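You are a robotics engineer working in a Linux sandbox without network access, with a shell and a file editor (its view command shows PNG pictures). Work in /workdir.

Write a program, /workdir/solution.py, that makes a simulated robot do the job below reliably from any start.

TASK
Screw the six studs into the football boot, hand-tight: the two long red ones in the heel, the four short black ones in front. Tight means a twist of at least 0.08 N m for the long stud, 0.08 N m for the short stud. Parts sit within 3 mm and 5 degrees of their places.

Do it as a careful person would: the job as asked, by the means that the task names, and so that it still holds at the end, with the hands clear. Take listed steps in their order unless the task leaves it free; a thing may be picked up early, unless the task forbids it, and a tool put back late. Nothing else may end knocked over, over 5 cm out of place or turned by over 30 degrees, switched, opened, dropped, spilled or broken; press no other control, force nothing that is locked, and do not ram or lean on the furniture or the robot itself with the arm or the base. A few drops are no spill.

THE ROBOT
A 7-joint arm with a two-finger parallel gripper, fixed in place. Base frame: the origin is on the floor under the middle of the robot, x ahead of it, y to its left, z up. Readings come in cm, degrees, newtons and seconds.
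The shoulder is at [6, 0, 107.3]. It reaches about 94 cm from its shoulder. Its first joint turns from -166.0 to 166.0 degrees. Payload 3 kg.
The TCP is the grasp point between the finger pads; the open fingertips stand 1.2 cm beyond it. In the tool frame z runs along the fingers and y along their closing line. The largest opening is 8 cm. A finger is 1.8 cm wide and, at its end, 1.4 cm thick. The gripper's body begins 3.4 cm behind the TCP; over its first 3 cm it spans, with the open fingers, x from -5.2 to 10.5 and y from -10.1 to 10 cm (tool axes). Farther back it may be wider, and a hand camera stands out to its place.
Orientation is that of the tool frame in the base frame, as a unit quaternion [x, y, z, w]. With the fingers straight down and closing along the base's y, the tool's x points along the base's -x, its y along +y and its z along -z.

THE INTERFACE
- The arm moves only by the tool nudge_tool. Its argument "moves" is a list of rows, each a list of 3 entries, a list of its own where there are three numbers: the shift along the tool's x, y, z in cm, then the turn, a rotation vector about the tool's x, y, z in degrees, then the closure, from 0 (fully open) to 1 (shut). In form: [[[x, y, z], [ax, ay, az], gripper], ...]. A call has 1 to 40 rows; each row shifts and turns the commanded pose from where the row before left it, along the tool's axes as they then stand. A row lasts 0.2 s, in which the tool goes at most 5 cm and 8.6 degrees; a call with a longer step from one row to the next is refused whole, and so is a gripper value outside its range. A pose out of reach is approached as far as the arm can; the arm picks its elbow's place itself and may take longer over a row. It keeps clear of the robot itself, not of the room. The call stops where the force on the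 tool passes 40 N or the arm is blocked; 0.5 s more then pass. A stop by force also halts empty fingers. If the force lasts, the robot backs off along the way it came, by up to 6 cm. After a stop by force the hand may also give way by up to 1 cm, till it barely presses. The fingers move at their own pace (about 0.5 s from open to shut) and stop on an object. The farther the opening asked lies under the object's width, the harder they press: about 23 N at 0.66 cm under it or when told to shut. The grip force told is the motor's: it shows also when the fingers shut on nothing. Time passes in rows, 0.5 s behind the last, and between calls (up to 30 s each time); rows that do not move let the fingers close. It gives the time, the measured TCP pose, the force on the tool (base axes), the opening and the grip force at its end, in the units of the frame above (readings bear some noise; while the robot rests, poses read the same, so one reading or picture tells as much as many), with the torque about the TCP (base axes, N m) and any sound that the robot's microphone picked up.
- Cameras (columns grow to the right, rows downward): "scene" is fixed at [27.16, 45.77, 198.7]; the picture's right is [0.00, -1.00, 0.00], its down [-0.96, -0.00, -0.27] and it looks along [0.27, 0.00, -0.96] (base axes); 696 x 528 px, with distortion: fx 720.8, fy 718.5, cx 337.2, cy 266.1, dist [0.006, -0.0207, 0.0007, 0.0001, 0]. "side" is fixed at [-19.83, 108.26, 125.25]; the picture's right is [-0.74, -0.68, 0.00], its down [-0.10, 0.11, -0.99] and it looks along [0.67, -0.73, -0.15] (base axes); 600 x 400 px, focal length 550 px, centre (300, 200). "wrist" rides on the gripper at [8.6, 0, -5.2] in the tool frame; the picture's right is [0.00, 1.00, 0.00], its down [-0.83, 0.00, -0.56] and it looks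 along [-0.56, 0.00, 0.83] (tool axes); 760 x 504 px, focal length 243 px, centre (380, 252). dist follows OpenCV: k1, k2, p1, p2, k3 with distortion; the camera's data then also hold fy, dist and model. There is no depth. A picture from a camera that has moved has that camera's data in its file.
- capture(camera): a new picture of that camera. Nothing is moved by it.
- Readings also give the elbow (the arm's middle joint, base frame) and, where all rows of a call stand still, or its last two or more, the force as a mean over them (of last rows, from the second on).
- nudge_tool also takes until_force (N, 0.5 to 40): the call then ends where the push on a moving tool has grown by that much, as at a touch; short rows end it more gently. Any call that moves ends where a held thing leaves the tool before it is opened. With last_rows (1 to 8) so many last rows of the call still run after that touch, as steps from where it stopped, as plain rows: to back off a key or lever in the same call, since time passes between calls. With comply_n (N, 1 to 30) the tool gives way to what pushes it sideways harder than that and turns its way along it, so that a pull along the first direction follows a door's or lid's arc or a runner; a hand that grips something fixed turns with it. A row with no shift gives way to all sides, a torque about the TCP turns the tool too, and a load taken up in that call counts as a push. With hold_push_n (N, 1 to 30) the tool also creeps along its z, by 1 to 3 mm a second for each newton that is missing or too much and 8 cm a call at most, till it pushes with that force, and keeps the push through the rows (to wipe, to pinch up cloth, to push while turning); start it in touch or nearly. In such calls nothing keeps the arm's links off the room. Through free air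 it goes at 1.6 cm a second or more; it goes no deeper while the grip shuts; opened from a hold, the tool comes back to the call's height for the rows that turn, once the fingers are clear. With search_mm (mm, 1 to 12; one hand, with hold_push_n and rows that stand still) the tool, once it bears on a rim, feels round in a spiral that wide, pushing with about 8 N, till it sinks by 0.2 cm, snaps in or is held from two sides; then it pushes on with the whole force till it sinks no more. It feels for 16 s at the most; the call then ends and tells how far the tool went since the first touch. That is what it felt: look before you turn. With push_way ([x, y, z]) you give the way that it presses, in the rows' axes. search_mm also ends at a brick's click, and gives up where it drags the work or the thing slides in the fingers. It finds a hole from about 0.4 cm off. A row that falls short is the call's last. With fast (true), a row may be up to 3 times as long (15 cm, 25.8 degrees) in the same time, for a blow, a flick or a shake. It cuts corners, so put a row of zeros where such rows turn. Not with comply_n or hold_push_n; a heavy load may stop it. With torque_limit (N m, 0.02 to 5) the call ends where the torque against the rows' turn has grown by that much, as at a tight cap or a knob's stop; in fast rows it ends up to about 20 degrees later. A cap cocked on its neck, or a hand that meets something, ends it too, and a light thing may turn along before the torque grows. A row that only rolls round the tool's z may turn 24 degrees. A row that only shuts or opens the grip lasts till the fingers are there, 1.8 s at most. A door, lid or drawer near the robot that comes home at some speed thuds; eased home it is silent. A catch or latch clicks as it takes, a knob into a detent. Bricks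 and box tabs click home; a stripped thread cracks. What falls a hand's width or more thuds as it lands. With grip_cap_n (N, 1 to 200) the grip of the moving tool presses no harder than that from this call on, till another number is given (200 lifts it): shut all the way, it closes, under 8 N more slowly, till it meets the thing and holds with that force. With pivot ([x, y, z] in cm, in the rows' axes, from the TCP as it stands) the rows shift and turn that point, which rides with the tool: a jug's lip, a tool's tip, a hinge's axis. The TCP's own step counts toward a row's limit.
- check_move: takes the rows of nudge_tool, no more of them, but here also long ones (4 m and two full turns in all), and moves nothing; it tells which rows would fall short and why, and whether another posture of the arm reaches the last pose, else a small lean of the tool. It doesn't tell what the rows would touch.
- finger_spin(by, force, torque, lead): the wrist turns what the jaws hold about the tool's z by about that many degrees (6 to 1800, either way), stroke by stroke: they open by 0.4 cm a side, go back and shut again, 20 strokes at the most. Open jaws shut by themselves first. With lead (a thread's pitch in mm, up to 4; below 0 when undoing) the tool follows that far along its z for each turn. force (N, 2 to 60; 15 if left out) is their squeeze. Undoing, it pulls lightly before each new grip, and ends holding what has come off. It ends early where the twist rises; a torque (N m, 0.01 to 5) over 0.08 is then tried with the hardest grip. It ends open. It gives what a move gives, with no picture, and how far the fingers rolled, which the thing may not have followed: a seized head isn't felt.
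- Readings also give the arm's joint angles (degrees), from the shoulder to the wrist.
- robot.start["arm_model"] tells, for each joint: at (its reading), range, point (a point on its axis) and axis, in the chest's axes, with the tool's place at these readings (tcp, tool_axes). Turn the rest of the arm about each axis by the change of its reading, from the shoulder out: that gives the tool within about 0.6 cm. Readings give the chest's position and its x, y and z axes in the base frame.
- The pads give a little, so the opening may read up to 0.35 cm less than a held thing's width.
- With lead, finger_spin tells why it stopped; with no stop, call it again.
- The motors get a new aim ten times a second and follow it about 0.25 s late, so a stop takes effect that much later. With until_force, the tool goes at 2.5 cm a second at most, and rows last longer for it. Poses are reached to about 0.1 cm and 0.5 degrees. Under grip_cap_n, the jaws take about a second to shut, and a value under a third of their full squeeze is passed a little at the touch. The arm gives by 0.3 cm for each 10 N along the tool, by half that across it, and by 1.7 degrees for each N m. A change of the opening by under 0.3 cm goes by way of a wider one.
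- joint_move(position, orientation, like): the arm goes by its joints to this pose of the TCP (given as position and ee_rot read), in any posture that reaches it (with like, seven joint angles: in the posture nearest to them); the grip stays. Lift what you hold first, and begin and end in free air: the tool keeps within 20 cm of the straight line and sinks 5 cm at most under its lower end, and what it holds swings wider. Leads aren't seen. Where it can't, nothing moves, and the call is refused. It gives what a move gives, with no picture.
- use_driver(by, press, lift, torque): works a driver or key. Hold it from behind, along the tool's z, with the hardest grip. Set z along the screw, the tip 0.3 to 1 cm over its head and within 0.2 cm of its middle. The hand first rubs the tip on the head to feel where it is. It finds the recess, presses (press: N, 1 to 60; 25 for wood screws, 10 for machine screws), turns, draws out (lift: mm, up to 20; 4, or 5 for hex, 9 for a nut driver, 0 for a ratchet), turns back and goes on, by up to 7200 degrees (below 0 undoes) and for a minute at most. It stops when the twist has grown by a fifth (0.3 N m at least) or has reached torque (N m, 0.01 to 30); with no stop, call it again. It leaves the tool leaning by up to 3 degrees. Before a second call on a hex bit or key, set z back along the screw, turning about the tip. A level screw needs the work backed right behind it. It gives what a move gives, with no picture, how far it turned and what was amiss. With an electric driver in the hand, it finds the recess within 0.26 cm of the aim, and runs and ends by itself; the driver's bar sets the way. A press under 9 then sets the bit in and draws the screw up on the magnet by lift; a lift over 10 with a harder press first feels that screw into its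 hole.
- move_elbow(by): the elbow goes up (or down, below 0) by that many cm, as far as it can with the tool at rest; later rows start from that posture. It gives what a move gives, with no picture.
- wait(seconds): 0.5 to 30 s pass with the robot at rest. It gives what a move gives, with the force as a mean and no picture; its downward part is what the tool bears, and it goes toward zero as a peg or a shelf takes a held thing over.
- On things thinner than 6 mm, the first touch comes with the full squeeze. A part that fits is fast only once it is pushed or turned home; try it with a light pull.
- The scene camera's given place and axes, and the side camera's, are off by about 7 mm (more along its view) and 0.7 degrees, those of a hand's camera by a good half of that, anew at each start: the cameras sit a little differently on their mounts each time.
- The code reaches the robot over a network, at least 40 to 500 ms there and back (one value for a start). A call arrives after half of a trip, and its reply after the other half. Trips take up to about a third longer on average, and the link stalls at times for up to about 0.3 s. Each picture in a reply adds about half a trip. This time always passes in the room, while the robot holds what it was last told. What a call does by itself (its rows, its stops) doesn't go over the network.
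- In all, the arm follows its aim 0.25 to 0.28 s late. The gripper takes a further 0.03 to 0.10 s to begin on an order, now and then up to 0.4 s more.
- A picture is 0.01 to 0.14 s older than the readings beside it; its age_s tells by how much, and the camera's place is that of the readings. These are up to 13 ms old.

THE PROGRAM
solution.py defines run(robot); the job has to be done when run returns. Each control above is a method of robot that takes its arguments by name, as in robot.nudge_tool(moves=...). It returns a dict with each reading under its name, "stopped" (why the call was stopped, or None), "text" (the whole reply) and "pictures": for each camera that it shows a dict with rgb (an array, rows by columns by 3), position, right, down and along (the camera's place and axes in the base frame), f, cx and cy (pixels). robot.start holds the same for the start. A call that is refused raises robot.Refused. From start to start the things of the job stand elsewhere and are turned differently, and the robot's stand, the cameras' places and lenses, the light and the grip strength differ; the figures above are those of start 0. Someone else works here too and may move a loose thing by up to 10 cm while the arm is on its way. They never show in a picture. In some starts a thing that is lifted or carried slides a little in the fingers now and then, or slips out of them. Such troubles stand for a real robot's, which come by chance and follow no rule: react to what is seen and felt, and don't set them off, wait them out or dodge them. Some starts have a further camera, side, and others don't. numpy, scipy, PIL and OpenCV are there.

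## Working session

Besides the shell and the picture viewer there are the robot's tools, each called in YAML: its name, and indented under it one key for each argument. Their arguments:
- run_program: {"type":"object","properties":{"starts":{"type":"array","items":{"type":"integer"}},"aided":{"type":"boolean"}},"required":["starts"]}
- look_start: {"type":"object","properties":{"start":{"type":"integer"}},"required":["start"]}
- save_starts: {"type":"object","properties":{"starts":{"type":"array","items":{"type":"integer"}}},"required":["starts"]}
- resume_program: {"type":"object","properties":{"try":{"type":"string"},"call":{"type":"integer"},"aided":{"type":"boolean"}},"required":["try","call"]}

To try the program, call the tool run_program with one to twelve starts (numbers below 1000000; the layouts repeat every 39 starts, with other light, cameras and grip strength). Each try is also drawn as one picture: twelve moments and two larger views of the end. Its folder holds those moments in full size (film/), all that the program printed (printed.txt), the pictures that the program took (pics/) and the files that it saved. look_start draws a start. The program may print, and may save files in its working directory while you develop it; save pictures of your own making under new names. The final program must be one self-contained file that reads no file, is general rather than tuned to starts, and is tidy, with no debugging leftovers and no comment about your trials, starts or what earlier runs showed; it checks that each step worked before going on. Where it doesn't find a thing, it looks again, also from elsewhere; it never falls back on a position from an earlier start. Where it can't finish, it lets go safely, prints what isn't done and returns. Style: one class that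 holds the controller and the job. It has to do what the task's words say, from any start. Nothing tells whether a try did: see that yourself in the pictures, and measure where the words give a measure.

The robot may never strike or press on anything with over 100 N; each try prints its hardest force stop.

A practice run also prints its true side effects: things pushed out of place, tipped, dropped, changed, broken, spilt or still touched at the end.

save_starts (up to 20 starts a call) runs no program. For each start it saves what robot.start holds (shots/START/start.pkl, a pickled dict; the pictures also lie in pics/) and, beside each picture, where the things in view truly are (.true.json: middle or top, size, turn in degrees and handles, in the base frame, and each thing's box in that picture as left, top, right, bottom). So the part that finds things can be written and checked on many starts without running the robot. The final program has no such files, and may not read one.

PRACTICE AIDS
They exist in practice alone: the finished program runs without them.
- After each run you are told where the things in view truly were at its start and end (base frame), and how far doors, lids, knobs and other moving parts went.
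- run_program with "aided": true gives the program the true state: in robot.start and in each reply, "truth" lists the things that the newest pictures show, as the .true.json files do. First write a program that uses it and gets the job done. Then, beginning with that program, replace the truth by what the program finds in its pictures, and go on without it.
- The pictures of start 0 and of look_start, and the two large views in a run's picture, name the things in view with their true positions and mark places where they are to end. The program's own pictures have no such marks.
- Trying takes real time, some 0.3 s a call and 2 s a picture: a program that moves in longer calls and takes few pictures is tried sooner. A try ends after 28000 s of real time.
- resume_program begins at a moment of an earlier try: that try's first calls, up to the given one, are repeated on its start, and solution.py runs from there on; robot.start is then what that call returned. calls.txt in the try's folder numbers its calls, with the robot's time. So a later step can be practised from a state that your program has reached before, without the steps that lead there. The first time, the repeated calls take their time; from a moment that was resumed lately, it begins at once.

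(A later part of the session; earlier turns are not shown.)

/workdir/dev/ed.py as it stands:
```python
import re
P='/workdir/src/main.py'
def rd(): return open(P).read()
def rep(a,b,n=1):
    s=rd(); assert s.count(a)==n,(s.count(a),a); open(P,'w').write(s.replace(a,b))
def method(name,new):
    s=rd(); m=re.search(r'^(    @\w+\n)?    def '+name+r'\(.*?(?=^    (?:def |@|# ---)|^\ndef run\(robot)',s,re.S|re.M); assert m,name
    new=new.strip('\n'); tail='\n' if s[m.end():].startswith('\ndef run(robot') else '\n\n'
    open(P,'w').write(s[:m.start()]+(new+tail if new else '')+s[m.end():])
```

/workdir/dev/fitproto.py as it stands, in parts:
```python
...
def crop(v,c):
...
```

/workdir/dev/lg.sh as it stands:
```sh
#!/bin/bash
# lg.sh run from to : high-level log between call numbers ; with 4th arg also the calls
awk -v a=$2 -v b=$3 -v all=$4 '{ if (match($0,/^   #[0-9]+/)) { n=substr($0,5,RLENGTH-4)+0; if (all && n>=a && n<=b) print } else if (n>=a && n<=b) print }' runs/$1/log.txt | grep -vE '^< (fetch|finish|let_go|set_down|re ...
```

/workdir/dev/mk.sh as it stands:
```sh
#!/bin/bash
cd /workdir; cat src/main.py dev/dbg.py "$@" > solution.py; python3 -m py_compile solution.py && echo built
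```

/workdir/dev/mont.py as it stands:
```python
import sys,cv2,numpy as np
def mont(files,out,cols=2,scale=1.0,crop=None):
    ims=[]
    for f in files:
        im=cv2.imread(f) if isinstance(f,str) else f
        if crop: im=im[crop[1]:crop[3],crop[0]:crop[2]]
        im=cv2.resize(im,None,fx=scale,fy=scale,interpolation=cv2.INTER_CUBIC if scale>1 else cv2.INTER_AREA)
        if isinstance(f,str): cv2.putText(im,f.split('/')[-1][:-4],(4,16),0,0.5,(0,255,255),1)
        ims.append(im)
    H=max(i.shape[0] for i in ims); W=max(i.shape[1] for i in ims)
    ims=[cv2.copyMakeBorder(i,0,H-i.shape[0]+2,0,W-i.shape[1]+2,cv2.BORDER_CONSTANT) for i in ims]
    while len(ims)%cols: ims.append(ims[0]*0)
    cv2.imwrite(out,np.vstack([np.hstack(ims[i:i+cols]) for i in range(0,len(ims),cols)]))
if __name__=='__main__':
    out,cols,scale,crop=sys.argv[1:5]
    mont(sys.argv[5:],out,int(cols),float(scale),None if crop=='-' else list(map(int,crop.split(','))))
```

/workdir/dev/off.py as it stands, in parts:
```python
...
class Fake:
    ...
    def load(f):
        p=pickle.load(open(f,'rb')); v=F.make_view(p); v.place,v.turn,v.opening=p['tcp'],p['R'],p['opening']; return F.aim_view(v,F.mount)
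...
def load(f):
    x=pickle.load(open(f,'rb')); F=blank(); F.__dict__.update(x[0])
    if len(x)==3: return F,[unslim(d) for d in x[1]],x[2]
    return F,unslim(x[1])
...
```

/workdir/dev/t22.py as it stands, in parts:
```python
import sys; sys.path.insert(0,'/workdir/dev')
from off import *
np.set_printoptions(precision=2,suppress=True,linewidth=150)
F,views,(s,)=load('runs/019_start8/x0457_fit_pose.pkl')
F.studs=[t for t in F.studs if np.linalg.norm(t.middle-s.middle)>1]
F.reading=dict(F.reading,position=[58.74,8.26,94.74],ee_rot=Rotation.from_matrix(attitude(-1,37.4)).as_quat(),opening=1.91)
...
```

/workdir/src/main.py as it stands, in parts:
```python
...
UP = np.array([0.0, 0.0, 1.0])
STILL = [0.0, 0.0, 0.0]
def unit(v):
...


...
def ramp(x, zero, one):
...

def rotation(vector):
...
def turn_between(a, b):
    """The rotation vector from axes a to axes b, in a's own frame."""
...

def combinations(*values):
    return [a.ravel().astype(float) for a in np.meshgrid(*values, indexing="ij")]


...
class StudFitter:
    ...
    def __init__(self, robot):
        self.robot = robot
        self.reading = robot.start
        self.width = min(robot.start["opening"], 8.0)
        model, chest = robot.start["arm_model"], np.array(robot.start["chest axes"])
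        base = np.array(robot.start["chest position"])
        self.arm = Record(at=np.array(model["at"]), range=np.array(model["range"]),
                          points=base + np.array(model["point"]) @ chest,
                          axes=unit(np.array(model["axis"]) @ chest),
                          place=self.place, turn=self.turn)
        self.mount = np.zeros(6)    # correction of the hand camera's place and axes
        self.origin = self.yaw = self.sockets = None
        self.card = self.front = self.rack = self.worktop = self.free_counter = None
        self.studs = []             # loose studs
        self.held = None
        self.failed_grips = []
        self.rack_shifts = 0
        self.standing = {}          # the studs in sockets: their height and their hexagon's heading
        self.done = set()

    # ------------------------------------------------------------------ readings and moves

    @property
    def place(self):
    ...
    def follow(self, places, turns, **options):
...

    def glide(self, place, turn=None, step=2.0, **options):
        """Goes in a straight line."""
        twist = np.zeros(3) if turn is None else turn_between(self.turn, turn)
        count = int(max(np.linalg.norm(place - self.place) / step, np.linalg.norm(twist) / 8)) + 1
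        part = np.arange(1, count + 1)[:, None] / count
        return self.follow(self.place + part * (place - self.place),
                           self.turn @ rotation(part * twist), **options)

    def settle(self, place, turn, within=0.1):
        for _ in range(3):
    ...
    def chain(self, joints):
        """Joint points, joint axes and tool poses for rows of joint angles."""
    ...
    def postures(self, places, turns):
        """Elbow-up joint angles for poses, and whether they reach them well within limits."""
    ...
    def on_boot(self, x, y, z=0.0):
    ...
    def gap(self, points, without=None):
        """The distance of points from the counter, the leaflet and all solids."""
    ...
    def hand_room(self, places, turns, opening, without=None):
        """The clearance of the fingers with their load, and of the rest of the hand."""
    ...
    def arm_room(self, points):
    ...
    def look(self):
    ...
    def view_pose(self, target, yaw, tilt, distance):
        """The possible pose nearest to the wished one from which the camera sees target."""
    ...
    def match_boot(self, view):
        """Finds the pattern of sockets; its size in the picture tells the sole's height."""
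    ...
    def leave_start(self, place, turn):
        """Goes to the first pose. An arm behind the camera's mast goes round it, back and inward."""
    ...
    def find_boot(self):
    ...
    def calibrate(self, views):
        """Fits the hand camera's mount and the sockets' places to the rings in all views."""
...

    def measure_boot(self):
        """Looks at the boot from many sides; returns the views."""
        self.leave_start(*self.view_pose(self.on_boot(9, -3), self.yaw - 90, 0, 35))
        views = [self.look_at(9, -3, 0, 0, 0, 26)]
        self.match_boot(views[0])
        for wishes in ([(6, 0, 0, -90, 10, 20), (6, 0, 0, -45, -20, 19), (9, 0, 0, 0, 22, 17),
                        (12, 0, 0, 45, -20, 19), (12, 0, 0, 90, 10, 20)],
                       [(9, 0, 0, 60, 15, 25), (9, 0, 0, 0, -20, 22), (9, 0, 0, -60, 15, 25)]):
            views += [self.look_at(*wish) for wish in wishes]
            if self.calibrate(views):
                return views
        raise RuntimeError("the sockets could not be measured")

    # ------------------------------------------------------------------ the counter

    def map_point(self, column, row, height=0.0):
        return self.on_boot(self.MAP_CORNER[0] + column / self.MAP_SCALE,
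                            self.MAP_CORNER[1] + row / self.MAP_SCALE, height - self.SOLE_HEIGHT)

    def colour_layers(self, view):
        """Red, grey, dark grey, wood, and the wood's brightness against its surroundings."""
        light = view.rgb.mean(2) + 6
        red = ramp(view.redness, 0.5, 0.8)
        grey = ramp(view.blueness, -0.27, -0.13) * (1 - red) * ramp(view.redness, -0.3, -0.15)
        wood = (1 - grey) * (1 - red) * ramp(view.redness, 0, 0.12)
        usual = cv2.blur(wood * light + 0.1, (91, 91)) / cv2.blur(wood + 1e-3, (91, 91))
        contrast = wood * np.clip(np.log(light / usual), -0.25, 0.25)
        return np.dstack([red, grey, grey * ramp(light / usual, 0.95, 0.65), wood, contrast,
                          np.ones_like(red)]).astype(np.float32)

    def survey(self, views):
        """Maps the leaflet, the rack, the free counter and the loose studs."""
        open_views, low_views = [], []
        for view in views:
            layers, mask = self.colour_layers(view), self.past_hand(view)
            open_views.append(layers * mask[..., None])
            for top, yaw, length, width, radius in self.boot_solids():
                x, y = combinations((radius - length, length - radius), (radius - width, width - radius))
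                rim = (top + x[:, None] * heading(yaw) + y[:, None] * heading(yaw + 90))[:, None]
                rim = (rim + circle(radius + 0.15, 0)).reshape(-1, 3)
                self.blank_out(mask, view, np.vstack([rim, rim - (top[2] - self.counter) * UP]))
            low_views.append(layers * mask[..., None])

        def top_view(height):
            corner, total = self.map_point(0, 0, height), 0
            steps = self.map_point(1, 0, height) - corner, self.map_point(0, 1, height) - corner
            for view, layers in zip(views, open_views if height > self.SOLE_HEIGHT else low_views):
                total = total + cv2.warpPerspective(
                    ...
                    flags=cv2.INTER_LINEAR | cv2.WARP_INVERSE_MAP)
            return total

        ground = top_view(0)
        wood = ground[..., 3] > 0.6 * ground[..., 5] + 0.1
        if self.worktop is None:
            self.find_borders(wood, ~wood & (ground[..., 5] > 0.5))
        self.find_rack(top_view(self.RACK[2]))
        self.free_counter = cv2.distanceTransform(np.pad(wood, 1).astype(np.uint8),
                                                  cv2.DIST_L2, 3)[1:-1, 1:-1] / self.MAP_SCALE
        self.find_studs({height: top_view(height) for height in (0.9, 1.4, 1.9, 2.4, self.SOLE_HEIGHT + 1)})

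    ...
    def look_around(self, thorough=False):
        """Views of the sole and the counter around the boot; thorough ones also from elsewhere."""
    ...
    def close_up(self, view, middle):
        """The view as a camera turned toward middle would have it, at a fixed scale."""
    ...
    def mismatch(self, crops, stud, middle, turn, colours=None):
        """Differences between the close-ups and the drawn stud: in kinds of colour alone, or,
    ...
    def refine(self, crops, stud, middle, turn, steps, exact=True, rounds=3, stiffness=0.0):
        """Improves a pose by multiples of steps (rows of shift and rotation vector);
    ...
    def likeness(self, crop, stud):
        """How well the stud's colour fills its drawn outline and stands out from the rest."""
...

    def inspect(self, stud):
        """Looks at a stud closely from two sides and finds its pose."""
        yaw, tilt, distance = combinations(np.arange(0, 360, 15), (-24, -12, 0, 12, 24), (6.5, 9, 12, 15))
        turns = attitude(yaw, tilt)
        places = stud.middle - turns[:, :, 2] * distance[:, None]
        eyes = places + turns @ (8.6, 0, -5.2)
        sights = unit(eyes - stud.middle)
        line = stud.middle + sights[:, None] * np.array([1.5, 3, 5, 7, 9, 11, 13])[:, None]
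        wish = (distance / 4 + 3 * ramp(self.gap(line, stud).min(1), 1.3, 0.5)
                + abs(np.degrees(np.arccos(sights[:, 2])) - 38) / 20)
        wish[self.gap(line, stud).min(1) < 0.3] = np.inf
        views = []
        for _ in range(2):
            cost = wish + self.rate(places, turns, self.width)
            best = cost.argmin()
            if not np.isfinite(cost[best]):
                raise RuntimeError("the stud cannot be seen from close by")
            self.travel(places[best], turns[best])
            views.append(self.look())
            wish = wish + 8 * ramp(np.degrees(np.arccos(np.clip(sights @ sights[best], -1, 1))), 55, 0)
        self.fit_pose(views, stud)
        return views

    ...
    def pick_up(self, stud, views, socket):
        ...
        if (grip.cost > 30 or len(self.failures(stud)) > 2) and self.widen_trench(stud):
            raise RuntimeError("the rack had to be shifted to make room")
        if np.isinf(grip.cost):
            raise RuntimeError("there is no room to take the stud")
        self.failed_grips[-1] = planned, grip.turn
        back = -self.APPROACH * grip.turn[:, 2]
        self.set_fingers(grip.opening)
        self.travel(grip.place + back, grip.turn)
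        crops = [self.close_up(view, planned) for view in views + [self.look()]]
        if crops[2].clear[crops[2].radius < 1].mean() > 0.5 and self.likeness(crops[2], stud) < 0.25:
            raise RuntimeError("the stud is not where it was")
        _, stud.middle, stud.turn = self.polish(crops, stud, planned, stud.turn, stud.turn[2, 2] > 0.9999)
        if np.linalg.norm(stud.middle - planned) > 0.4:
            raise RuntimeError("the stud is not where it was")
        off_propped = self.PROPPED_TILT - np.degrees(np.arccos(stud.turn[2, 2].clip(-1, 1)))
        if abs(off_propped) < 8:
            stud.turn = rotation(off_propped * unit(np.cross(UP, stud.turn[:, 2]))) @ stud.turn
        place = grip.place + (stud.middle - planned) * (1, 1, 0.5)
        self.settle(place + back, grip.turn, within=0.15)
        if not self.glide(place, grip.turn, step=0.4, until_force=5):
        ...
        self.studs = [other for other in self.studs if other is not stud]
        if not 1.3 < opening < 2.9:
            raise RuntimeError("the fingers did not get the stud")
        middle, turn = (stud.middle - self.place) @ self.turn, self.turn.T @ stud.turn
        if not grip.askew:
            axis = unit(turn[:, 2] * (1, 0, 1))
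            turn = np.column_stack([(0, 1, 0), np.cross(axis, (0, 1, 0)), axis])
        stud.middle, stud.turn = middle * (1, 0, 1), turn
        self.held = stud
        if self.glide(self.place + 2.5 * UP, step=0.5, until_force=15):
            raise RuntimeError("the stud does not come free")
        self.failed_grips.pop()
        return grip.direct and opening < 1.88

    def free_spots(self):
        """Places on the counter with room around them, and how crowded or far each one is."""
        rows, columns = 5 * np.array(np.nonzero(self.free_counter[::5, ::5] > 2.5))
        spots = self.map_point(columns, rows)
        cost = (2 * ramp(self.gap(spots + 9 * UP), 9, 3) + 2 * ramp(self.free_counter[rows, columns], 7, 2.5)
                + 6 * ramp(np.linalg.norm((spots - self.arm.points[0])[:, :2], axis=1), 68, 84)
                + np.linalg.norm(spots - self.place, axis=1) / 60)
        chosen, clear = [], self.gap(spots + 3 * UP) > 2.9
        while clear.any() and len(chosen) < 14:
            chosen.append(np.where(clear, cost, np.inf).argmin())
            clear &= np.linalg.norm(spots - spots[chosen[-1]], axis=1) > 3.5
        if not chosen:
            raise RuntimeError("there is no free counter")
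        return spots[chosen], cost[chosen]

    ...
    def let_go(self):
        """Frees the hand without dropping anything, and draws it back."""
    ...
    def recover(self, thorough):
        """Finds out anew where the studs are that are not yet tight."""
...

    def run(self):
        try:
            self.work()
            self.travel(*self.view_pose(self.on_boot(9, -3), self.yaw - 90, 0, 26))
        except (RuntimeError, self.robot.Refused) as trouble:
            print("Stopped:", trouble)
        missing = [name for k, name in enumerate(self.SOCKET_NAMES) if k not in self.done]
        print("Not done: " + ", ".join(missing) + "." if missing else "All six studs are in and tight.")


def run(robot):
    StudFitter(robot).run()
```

```bash
cd /workdir; grep -nE "DROP|^At the|^The |^Not|survey|widen|SOUND" runs/019_start8/log.txt | cut -c1-210 | sed -E 's/ rack .*//' | head -70
```

```text
13:< survey None [<S [56.28, 16.81, 92.42] s0.99>,<S [56.24, 12.01, 92.42] s0.98>,<S [56.31, 21.8, 92.42] s0.97>,<S [56.19, 31.81, 92.42] s0.96>,<L [56.73, -2.4, 90.92] s0.86>,<L [56.35, 27.0, 91.92] s0.82>] ra
20:At the near heel socket: the stud is not where it was
31:< survey None [<L [66.11, -5.67, 91.42] s1.10>,<S [56.28, 16.81, 92.42] s0.97>,<S [56.31, 21.8, 92.42] s0.97>,<S [56.24, 11.81, 92.42] s0.97>,<S [56.39, 32.0, 91.92] s0.95>,<L [56.35, 26.8, 91.92] s0.80>] ra
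54:At the near heel socket: the stud slipped out of the fingers
68:< survey None [<L [66.96, 27.33, 101.8] s0.97>,<S [56.31, 21.8, 92.42] s0.96>,<S [56.24, 12.01, 92.42] s0.96>,<S [56.28, 16.81, 92.42] s0.95>,<S [56.19, 31.81, 92.42] s0.92>,<L [56.35, 27.0, 91.92] s0.76>,<S
111:At the near heel socket: the stud slipped out of the fingers
124:< survey None [<L [61.85, 39.96, 90.92] s1.08>,<S [56.31, 21.8, 92.42] s0.96>,<S [56.28, 16.81, 92.42] s0.96>,<S [56.24, 11.81, 92.42] s0.95>,<S [56.19, 32.01, 91.92] s0.94>,<L [56.35, 27.0, 91.92] s0.78>] 
169:At the near heel socket: the stud slipped out of the fingers
179:< survey None [<L [57.69, 45.0, 91.42] s1.12>,<S [56.28, 16.81, 92.42] s0.99>,<S [56.31, 21.8, 92.42] s0.99>,<S [56.39, 31.8, 92.42] s0.97>,<S [56.24, 11.81, 92.42] s0.97>,<L [56.35, 26.8, 91.92] s0.85>] ra
258:The far heel stud is in and tight.
340:The near middle stud is in and tight.
361:At the far middle socket: the stud slipped out of the fingers
371:< survey None [<S [56.24, 11.81, 92.42] s0.98>,<S [56.39, 31.8, 91.92] s0.96>,<L [56.35, 26.8, 91.92] s0.83>]
461:The far middle stud is in and tight.
482:DROP at [14.  -3.1 16.8]
487:At the near toe socket: dropped on purpose
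497:< survey None [<S [59.21, 8.38, 91.42] s0.98>,<L [56.35, 26.8, 91.92] s0.83>]
512:< widen_trench True  cpu0.1
515:At the near toe socket: the
530:< survey None [<S [58.81, 8.19, 91.42] s0.97>,<L [54.95, 26.82, 91.92] s0.77>]
554:At the near toe socket: there is no clear way to the next pose
577:< survey None [<S [58.21, 8.39, 91.42] s0.96>,<L [54.95, 27.02, 91.92] s0.79>]
713:The near toe stud is in and tight.
717:At the far toe socket: no stud of that kind is in sight
727:< survey None [<L [54.95, 26.82, 91.92] s0.84>]
731:At the far toe socket: no stud of that kind is in sight
744:< survey None [<L [54.95, 26.82, 91.92] s0.77>]
748:At the far toe socket: no stud of that kind is in sight
762:< survey None [<L [54.95, 26.82, 91.92] s0.76>]
766:At the far toe socket: no stud of that kind is in sight
778:< survey None [<L [54.95, 26.82, 91.92] s0.82>]
858:The near heel stud is in and tight.
862:At the far toe socket: no stud of that kind is in sight
872:< survey None []
876:At the far toe socket: no stud of that kind is in sight
889:< survey None []
893:At the far toe socket: no stud of that kind is in sight
907:< survey None []
911:At the far toe socket: no stud of that kind is in sight
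917:Not done: far toe.
```

```bash
cd /workdir; for r in runs/0{13,17,19}_*; do if grep -q "slipped out" $r/log.txt; then echo == $r; grep -B4 -E "^At the.*slipped out" $r/log.txt | grep -E "^   #|pick_up" | cut -c1-190; fi; done
```

```text
== runs/013_start30
== runs/013_start49
   #536 t1192 move_ r0 {'by': 40.0} p[3.27, 83.41, 94.0] y99 l15.2 F[-0.7, -0.4, 0.4] M0.0 o2.08 q3 19 q7 -181  
   #537 t1194 nudge r3  p[1.44, 85.02, 93.86] y80 l23.6 F[-0.9, -0.5, -0.4] M-0.01 o0.02 q3 9 q7 -157 stopped in row 3: the held thing left the tool; the commanded pose is now the measured o
== runs/017_start36
   #249 t506 nudge r35  p[37.28, 53.62, 107.56] y-23 l31.0 F[-0.6, 0.2, -0.5] M0.04 o0.0 q3 -5 q7 -59 stopped in row 11: the held thing left the tool; the commanded pose is now the measured 
== runs/019_start7
   #36 t65 nudge r28  p[44.43, 50.81, 105.18] y-72 l-0.0 F[0.1, 0.8, -0.2] M-0.01 o0.08 q3 8 q7 -53 stopped in row 9: the held thing left the tool; the commanded pose is now the measured one
== runs/019_start8
   #52 t93 nudge r26  p[66.25, 25.9, 104.47] y-110 l-7.0 F[0.3, 0.7, -0.3] M0.03 o0.01 q3 49 q7 -40 stopped in row 18: the held thing left the tool; the commanded pose is now the measured on
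   #100 t177 nudge r1  p[58.37, 42.45, 91.91] y133 l22.6 F[0.9, 0.4, 0.0] M0.01 o1.6 q3 -8 q7 63  
   #101 t180 nudge r6 {'until': 15.0} p[58.26, 42.46, 94.45] y133 l22.6 F[0.2, -0.2, 0.6] M0.02 o0.0 q3 -8 q7 64 stopped in row 6: the held thing left the tool; the commanded pose is now the
! pick_up the stud slipped out of the fingers
   #149 t266 nudge r14  p[58.75, 40.38, 104.49] y-22 l26.9 F[2.6, -2.0, -0.5] M0.01 o0.02 q3 6 q7 -100 stopped in row 7: the held thing left the tool; the commanded pose is now the measured 
   #308 t550 nudge r9  p[57.83, 21.16, 104.88] y171 l-11.4 F[0.0, 0.0, 0.1] M-0.02 o0.0 q3 0 q7 43 stopped in row 7: the held thing left the tool; the commanded pose is now the measured one 
```

```bash
cd /workdir; W=200 dev/lg.sh 019_start8 44 53 1; echo; W=200 dev/lg.sh 019_start8 300 309 1; grep -n "19_start8\|start 8" -r runs/019_start8/printed.txt | head
```

```text
   #45 t78 r1  p[66.27,-5.62,97.58] y120 l-0.2 F[0.3,0.1,-0.6] M0.0 o3.11 q3 14 q7 58  
   #46 t81 r8  p[69.23,-6.77,94.54] y157 l37.3 F[-0.4,1.0,0.0] M-0.01 o3.11 q3 21 q7 21  
   #48 t82 r1  p[69.28,-7.04,94.5] y156 l37.8 F[-0.1,0.0,0.5] M0.02 o3.11 q3 21 q7 21  
   #49 t84 r9 {until: 5.0} p[67.36,-6.05,91.59] y157 l37.4 F[-0.1,0.7,0.3] M-0.01 o3.11 q3 21 q7 21  
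   #50 t86 r1  p[67.29,-6.05,91.67] y157 l37.6 F[-0.7,0.5,3.3] M0.0 o1.74 q3 21 q7 21  
   #51 t88 r6 {until: 15.0} p[67.34,-6.03,94.05] y157 l37.5 F[0.8,-0.7,0.7] M-0.01 o1.74 q3 21 q7 21  
< pick_up False [0.3,-0.0,1.24] axis [-0.84,0.0,-0.54]
> set_down [] #51
< plan_set_down [[57.79,42.19,92.55],[[0.46,-0.87,-0.2],[-0.79,-0.5,0.35],[-0.41,0.0,-0.9] 
   #52 t93 r26  p[66.25,25.9,104.47] y-110 l-7.0 F[0.3,0.7,-0.3] M0.03 o0.01 q3 49 q7 -40 @ 18: the held thing left the tool; the commanded pose is now the measured one 
! set_down the stud slipped out of the fingers
At the near heel socket: the stud slipped out of the fingers
> recover [] #52
> let_go [] #52
   #53 t94 r4  p[67.11,25.1,106.61] y-110 l-6.8 F[-1.5,-0.2,-0.2] M-0.01 o0.01 q3 48 q7 -40  

   #300 t535 r1  p[55.09,22.22,98.72] y-30 l12.0 F[-0.1,0.0,0.5] M-0.01 o3.23 q3 4 q7 -112  
   #301 t540 r25  p[55.6,22.49,96.75] y150 l-15.0 F[-0.6,-0.1,-0.7] M-0.01 o3.11 q3 0 q7 73  
   #303 t542 r1  p[55.5,22.36,96.79] y150 l-15.0 F[0.2,0.3,-0.2] M-0.01 o3.11 q3 0 q7 73  
   #304 t544 r9 {until: 5.0} p[56.06,22.0,93.22] y150 l-15.0 F[0.1,0.5,-0.9] M-0.02 o3.11 q3 -1 q7 74  
   #305 t545 r1  p[56.22,21.88,93.29] y150 l-14.9 F[0.7,0.6,0.5] M-0.03 o3.11 q3 -1 q7 74  
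   #306 t546 r1  p[56.21,21.88,93.28] y150 l-15.0 F[-0.1,-0.2,0.4] M0.0 o1.55 q3 -1 q7 74  
   #307 t548 r6 {until: 15.0} p[56.15,21.9,95.85] y150 l-15.0 F[0.1,-0.4,0.1] M-0.04 o1.55 q3 -0 q7 72  
< pick_up True [0.22,0.0,1.12] axis [-0.26,-0.0,-0.97]
> start_thread [3] #307
   #308 t550 r9  p[57.83,21.16,104.88] y171 l-11.4 F[0.0,0.0,0.1] M-0.02 o0.0 q3 0 q7 43 @ 7: the held thing left the tool; the commanded pose is now the measured one 
! start_thread the stud slipped out of the fingers
At the far middle socket: the stud slipped out of the fingers
> recover [] #308
> let_go [] #308
   #309 t551 r4  p[57.34,21.5,107.15] y171 l-11.4 F[0.5,0.5,0.9] M0.01 o0.0 q3 1 q7 42  
```

```bash
cd /workdir; cp src/main.py src/main_019.py; python3 - <<'E'
import sys; sys.path.insert(0,'/workdir/dev')
from ed import *
rep('''def combinations(*values):''','''def straight(place, turn, to_place, to_turn, count):
    """Evenly spaced poses from one pose to another."""
    part = np.linspace(0, 1, count)[:, None]
    return place + part * (to_place - place), turn @ rotation(part * turn_between(turn, to_turn))


def combinations(*values):''')
method('glide','''
    def glide(self, place, turn=None, step=2.0, **options):
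        """Goes in a straight line."""
        turn = self.turn if turn is None else turn
        rows = max(np.linalg.norm(place - self.place) / step,
                   np.linalg.norm(turn_between(self.turn, turn)) / 8)
        places, turns = straight(self.place, self.turn, place, turn, int(rows) + 2)
        return self.follow(places[1:], turns[1:], **options)
''')
method('travel','''
    def way_over(self, place, turn, height):
        """Poses that rise straight to a height, cross by the joints and come straight down,
        with the clearance at each."""
        ends = np.maximum([self.place, place], (-np.inf, -np.inf, height))
        joints = np.linspace(*self.postures(ends, np.array([self.turn, turn]))[0], 60)
        points, _, places, turns = self.chain(joints)
        places, turns = map(np.concatenate, zip(
            straight(self.place, self.turn, places[0], turns[0], 40), (places, turns),
            straight(places[-1], turns[-1], place, turn, 40)))
        room = self.hand_room(places, turns, self.reading["opening"]).min(0)
        room[40:-40] = np.minimum(room[40:-40], self.arm_room(points))
        shortfall = max(0, min(1.2, room[0], room[-1]) - 0.15 - room.min())
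        return Record(places=places, turns=turns, room=room.min(), shortfall=shortfall)

    def travel(self, place, turn):
        """Goes to a pose in free air, by the lowest way that clears everything."""
        for _ in range(2):
            if abs(self.reading["joint angles"][2]) > 25:
                self.reading = self.robot.move_elbow(by=40)
            best = Record(shortfall=np.inf)
            for height in (-20, -4, 4, 7, 11, 16):
                way = self.way_over(place, turn, self.origin[2] + height)
                if way.shortfall < best.shortfall - 0.05:
                    best = way
                if not way.shortfall:
                    break
            if best.shortfall and best.room < -0.5:
                raise RuntimeError("there is no clear way to the next pose")
            shifts, twists = np.diff(best.places, axis=0), turn_between(best.turns[:-1], best.turns[1:])
            rows = np.maximum(np.linalg.norm(shifts, axis=1) / 3.8, np.linalg.norm(twists, axis=1) / 7.5)
            rows = np.r_[0, np.cumsum(rows + 1e-6)]
            index = np.interp(np.linspace(0, rows[-1], int(rows[-1]) + 2)[1:], rows, np.arange(len(rows)))
            before = np.minimum(index.astype(int), len(rows) - 2)
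            part = (index - before)[:, None]
            self.follow(best.places[before] + part * shifts[before],
                        best.turns[before] @ rotation(part * twists[before]))
            if np.linalg.norm(place - self.place) < 1.5:
                return
        raise RuntimeError("the arm fell short of its aim")
''')
rep('''        """Maps the leaflet, the rack, the free counter and the loose studs."""
''','''        """Maps the leaflet, the rack, the free counter and the loose studs."""
        if len(views) < 2:
            raise RuntimeError("the counter could not be looked at")
''')
rep('''        crops = [self.close_up(view, planned) for view in views + [self.look()]]
        if crops[2].clear[crops[2].radius < 1].mean() > 0.5 and self.likeness(crops[2], stud) < 0.25:
            raise RuntimeError("the stud is not where it was")
''','''        crops = [self.close_up(view, planned) for view in views + [self.look()]]
        if self.has_moved(crops[2], stud):
            raise RuntimeError("the stud is not where it was")
''')
rep('''    def inspect(self, stud):''','''    def has_moved(self, crop, stud):
        """Whether a close-up shows the stud gone, or plainly elsewhere."""
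        if crop.clear[crop.radius < 1].mean() < 0.5:
            return False
        sight = unit(stud.middle - crop.eye)
        right = unit(np.cross(sight, UP))
        steps = 0.06 * np.array([np.r_[right, STILL], np.r_[np.cross(sight, right), STILL]])
        cost, middle, _ = self.refine([crop], stud, stud.middle, stud.turn, steps, rounds=6)
        unmoved = np.sum(self.mismatch([crop], stud, stud.middle, stud.turn, [None]) ** 2)
        return (self.likeness(crop, stud) < 0.25
                or (np.linalg.norm(middle - stud.middle) > 0.3 and cost < 0.55 * unmoved))

    def inspect(self, stud):''')
rep('''        spots = self.map_point(columns, rows)
        cost = (2 * ramp(self.gap(spots + 9 * UP), 9, 3) + 2 * ramp(self.free_counter[rows, columns], 7, 2.5)
''','''        spots = self.map_point(columns, rows)
        from_edge = self.inner_distance(self.worktop)[rows, columns]
        cost = (2 * ramp(self.gap(spots + 9 * UP), 9, 3) + 2 * ramp(self.free_counter[rows, columns], 7, 2.5)
                + 4 * ramp(from_edge, 8, 2.5)
''')
rep('''        self.free_counter = cv2.distanceTransform(np.pad(wood, 1).astype(np.uint8),
                                                  cv2.DIST_L2, 3)[1:-1, 1:-1] / self.MAP_SCALE
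''','''        self.free_counter = self.inner_distance(wood)
''')
rep('''    def colour_layers(self, view):''','''    def inner_distance(self, area):
        """How far inside an area of the map each place lies."""
        inside = np.pad(area, 1).astype(np.uint8)
        return cv2.distanceTransform(inside, cv2.DIST_L2, 3)[1:-1, 1:-1] / self.MAP_SCALE

    def colour_layers(self, view):''')
E
cat dev/t17.py; sed -i 's/^ends, turns = .*/for h in (-20,-4,4,7,11,16): w=F.way_over(place,turn,F.origin[2]+h); print(h,w.room,w.shortfall)\nsys.exit()/' dev/t22.py; python3 dev/t22.py
```

```text
from off import *
# set-down plans offline
for s in (25,33,37,28,13):
    f=sorted(glob.glob(f'/workdir/runs/013_start{s}/x*_survey.pkl'))[0]
    F,V,_=load(f); F.front=F.on_boot(0,-100),heading(F.yaw-90); F.survey(V)
    for lean in (75,150,-124):
        st=Record(long=True,points=F.stud_points(True)); axis=np.array([np.sin(np.radians(lean)),0,-np.cos(np.radians(lean))])
        st.turn=np.column_stack([(0,1,0),np.cross(axis,(0,1,0)),axis]); st.middle=np.array([0,0,0.5]); F.held=st
        t=time.time()
        try:
            p,R=F.plan_set_down(); a=R@axis
            print(s,lean,inboot(F,p).round(1),'yaw',wrap(bearing(R[:,1])+90-F.yaw).round(),'tilt',np.degrees(np.arcsin(R[2,0])).round(),'slant',np.degrees(np.arccos(a[2])).round(),'az',wrap(bearing(a)-F.yaw).round(),round(time.time()-t,1))
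        except RuntimeError as e: print(s,lean,e)
-20 -5.115756034851074 5.022115707397461
-4 -4.6795806884765625 4.585940361022949
4 0.05635967254638671 0
7 0.05635967254638671 0
11 0.05635967254638671 0
16 0.05635967254638671 0
```

```bash
cd /workdir; python3 - <<'E'
import sys; sys.path.insert(0,'/workdir/dev')
from ed import *
method('work','''
    def fit(self, socket):
        """Works on a socket until its stud is tight or there have been too many setbacks."""
        setbacks = 0
        for _ in range(14):
            if socket in self.done or setbacks > 3:
                return
            try:
                if self.troubled:
                    self.recover(thorough=setbacks > 1)
                self.troubled = False
                (self.finish if socket in self.standing else self.fetch)(socket)
            except self.troubles as trouble:
                print(f"At the {self.SOCKET_NAMES[socket]} socket:", trouble)
                self.troubled, setbacks = True, setbacks + 1

    def work(self):
        """Goes over the sockets again as long as studs are left that can be picked up."""
        for _ in range(4):
            lifts = self.lifts
            for socket in range(6):
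                self.fit(socket)
            if self.lifts == lifts:
                return

    def withdraw(self):
        """Leaves the hand empty and clear of the boot."""
        for _ in range(3):
            try:
                if self.troubled:
                    self.let_go()
                self.travel(*self.view_pose(self.on_boot(9, -3), self.yaw - 90, 0, 26))
                return
            except self.troubles as trouble:
                print("Drawing back:", trouble)
                self.troubled = True
''')
method('run','''
    def run(self):
        try:
            self.find_boot()
            self.survey(self.measure_boot() + self.look_around())
        except self.troubles as trouble:
            print("The job cannot be begun:", trouble)
        else:
            self.work()
            self.withdraw()
        missing = [name for k, name in enumerate(self.SOCKET_NAMES) if k not in self.done]
        print("Not done: " + ", ".join(missing) + "." if missing else "All six studs are in and tight.")
''')
rep('''        self.rack_shifts = 0
''','''        self.lifts = self.rack_shifts = 0
''')
rep('''        self.done = set()

''','''        self.done = set()
        self.troubles = RuntimeError, ValueError, cv2.error, robot.Refused
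        self.troubled = False

''')
rep('''        self.held = stud
        if self.glide''','''        self.held, self.lifts = stud, self.lifts + 1
        if self.glide''')
method('look_at','''
    def look_at(self, wishes):
        """Views of places on the boot's map. A wish is x, y, z, yaw (0 is from the robot's
        side), tilt and distance."""
        views = []
        for x, y, z, yaw, tilt, distance in wishes:
            try:
                self.travel(*self.view_pose(self.on_boot(x, y, z), self.yaw - 90 + yaw, tilt, distance))
                views.append(self.look())
            except RuntimeError as trouble:
                print("A view is left out:", trouble)
        return views
''')
method('measure_boot','''
    def measure_boot(self):
        """Looks at the boot from many sides; returns the views."""
        self.leave_start(*self.view_pose(self.on_boot(9, -3), self.yaw - 90, 0, 35))
        views = []
        for wish in ((9, -3, 0, 0, 0, 26), (9, -3, 0, 0, 15, 30), (9, -3, 0, 30, 0, 30)):
            views += self.look_at([wish])
            if views and self.match_boot(views[-1]):
                break
        else:
            raise RuntimeError("the boot is not where it was seen")
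        for wishes in ([(6, 0, 0, -90, 10, 20), (6, 0, 0, -45, -20, 19), (9, 0, 0, 0, 22, 17),
                        (12, 0, 0, 45, -20, 19), (12, 0, 0, 90, 10, 20)],
                       [(9, 0, 0, 60, 15, 25), (9, 0, 0, 0, -20, 22), (9, 0, 0, -60, 15, 25)]):
            views += self.look_at(wishes)
            if self.calibrate(views):
                return views
        raise RuntimeError("the sockets could not be measured")
''')
rep('''        views = []
        for wish in wishes:
            try:
                views.append(self.look_at(*wish))
            except RuntimeError as trouble:
                print("A view is left out:", trouble)
        return views
''','''        return self.look_at(wishes)
''')
E
cat > dev/t23.py <<'E'
import sys; sys.path.insert(0,'/workdir/dev')
from off import *
for f in sorted(glob.glob('runs/01[379]_*')):
    g=sorted(glob.glob(f+'/x*_survey.pkl'))
    if not g: continue
    F,V,_=load(g[0]); o=F.origin.copy(); ok=F.match_boot(V[0]); print(f[5:],ok,np.round(F.origin-o,1),end='; ')
E
python3 dev/t23.py
```

```text
013_start12 True [-0.1 -0.2  0.2]; 013_start13 True [ 0. -0.  0.]; 013_start21 True [0. 0. 0.]; 013_start22 True [ 0.1  0.  -0.1]; 013_start25 True [-0.  0. -0.]; 013_start28 True [-0.1 -0.1  0.1]; 013_start29 True [-0.  -0.2  0.2]; 013_start30 True [ 0. -0. -0.]; 013_start33 True [ 0. -0.  0.]; 013_start37 True [-0. -0.  0.]; 013_start49 True [-0. -0. -0.]; 013_start6 True [-0.1 -0.1  0.1]; 017_start13 True [ 0. -0.  0.]; 017_start16 True [-0. -0.  0.]; 017_start17 True [ 0. -0.  0.]; 017_start25 True [0. 0. 0.]; 017_start28 True [-0.1 -0.   0.1]; 017_start3 True [-0.1  0.   0.1]; 017_start30 True [-0. -0. -0.]; 017_start33 True [-0. -0.  0.]; 017_start34 True [-0.  -0.1  0.1]; 017_start36 True [ 0.  -0.1  0.1];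 017_start37 True [ 0.  0. -0.]; 017_start38 True [ 0.  -0.  -0.1]; 019_start11 True [ 0.   0.  -0.1]; 019_start14 True [ 0.  -0.   0.1]; 019_start36 True [ 0.  -0.   0.1]; 019_start4 True [-0.  -0.1  0. ]; 019_start5 True [ 0.   0.1 -0.1]; 019_start7 True [-0.   0.1 -0.1]; 019_start8 True [-0.1 -0.1  0.1]; 019_start9 True [ 0. -0. -0.]; 
```

```bash
cd /workdir; python3 - <<'E'
import sys; sys.path.insert(0,'/workdir/dev')
from ed import *
rep('''                break
        else:
            raise RuntimeError("the boot is not where it was seen")
''','''                break
''')
E
dev/mk.sh; python3 -m pyflakes solution.py 2>/dev/null | head; grep -c DROP solution.py
```

```text
built
0
```

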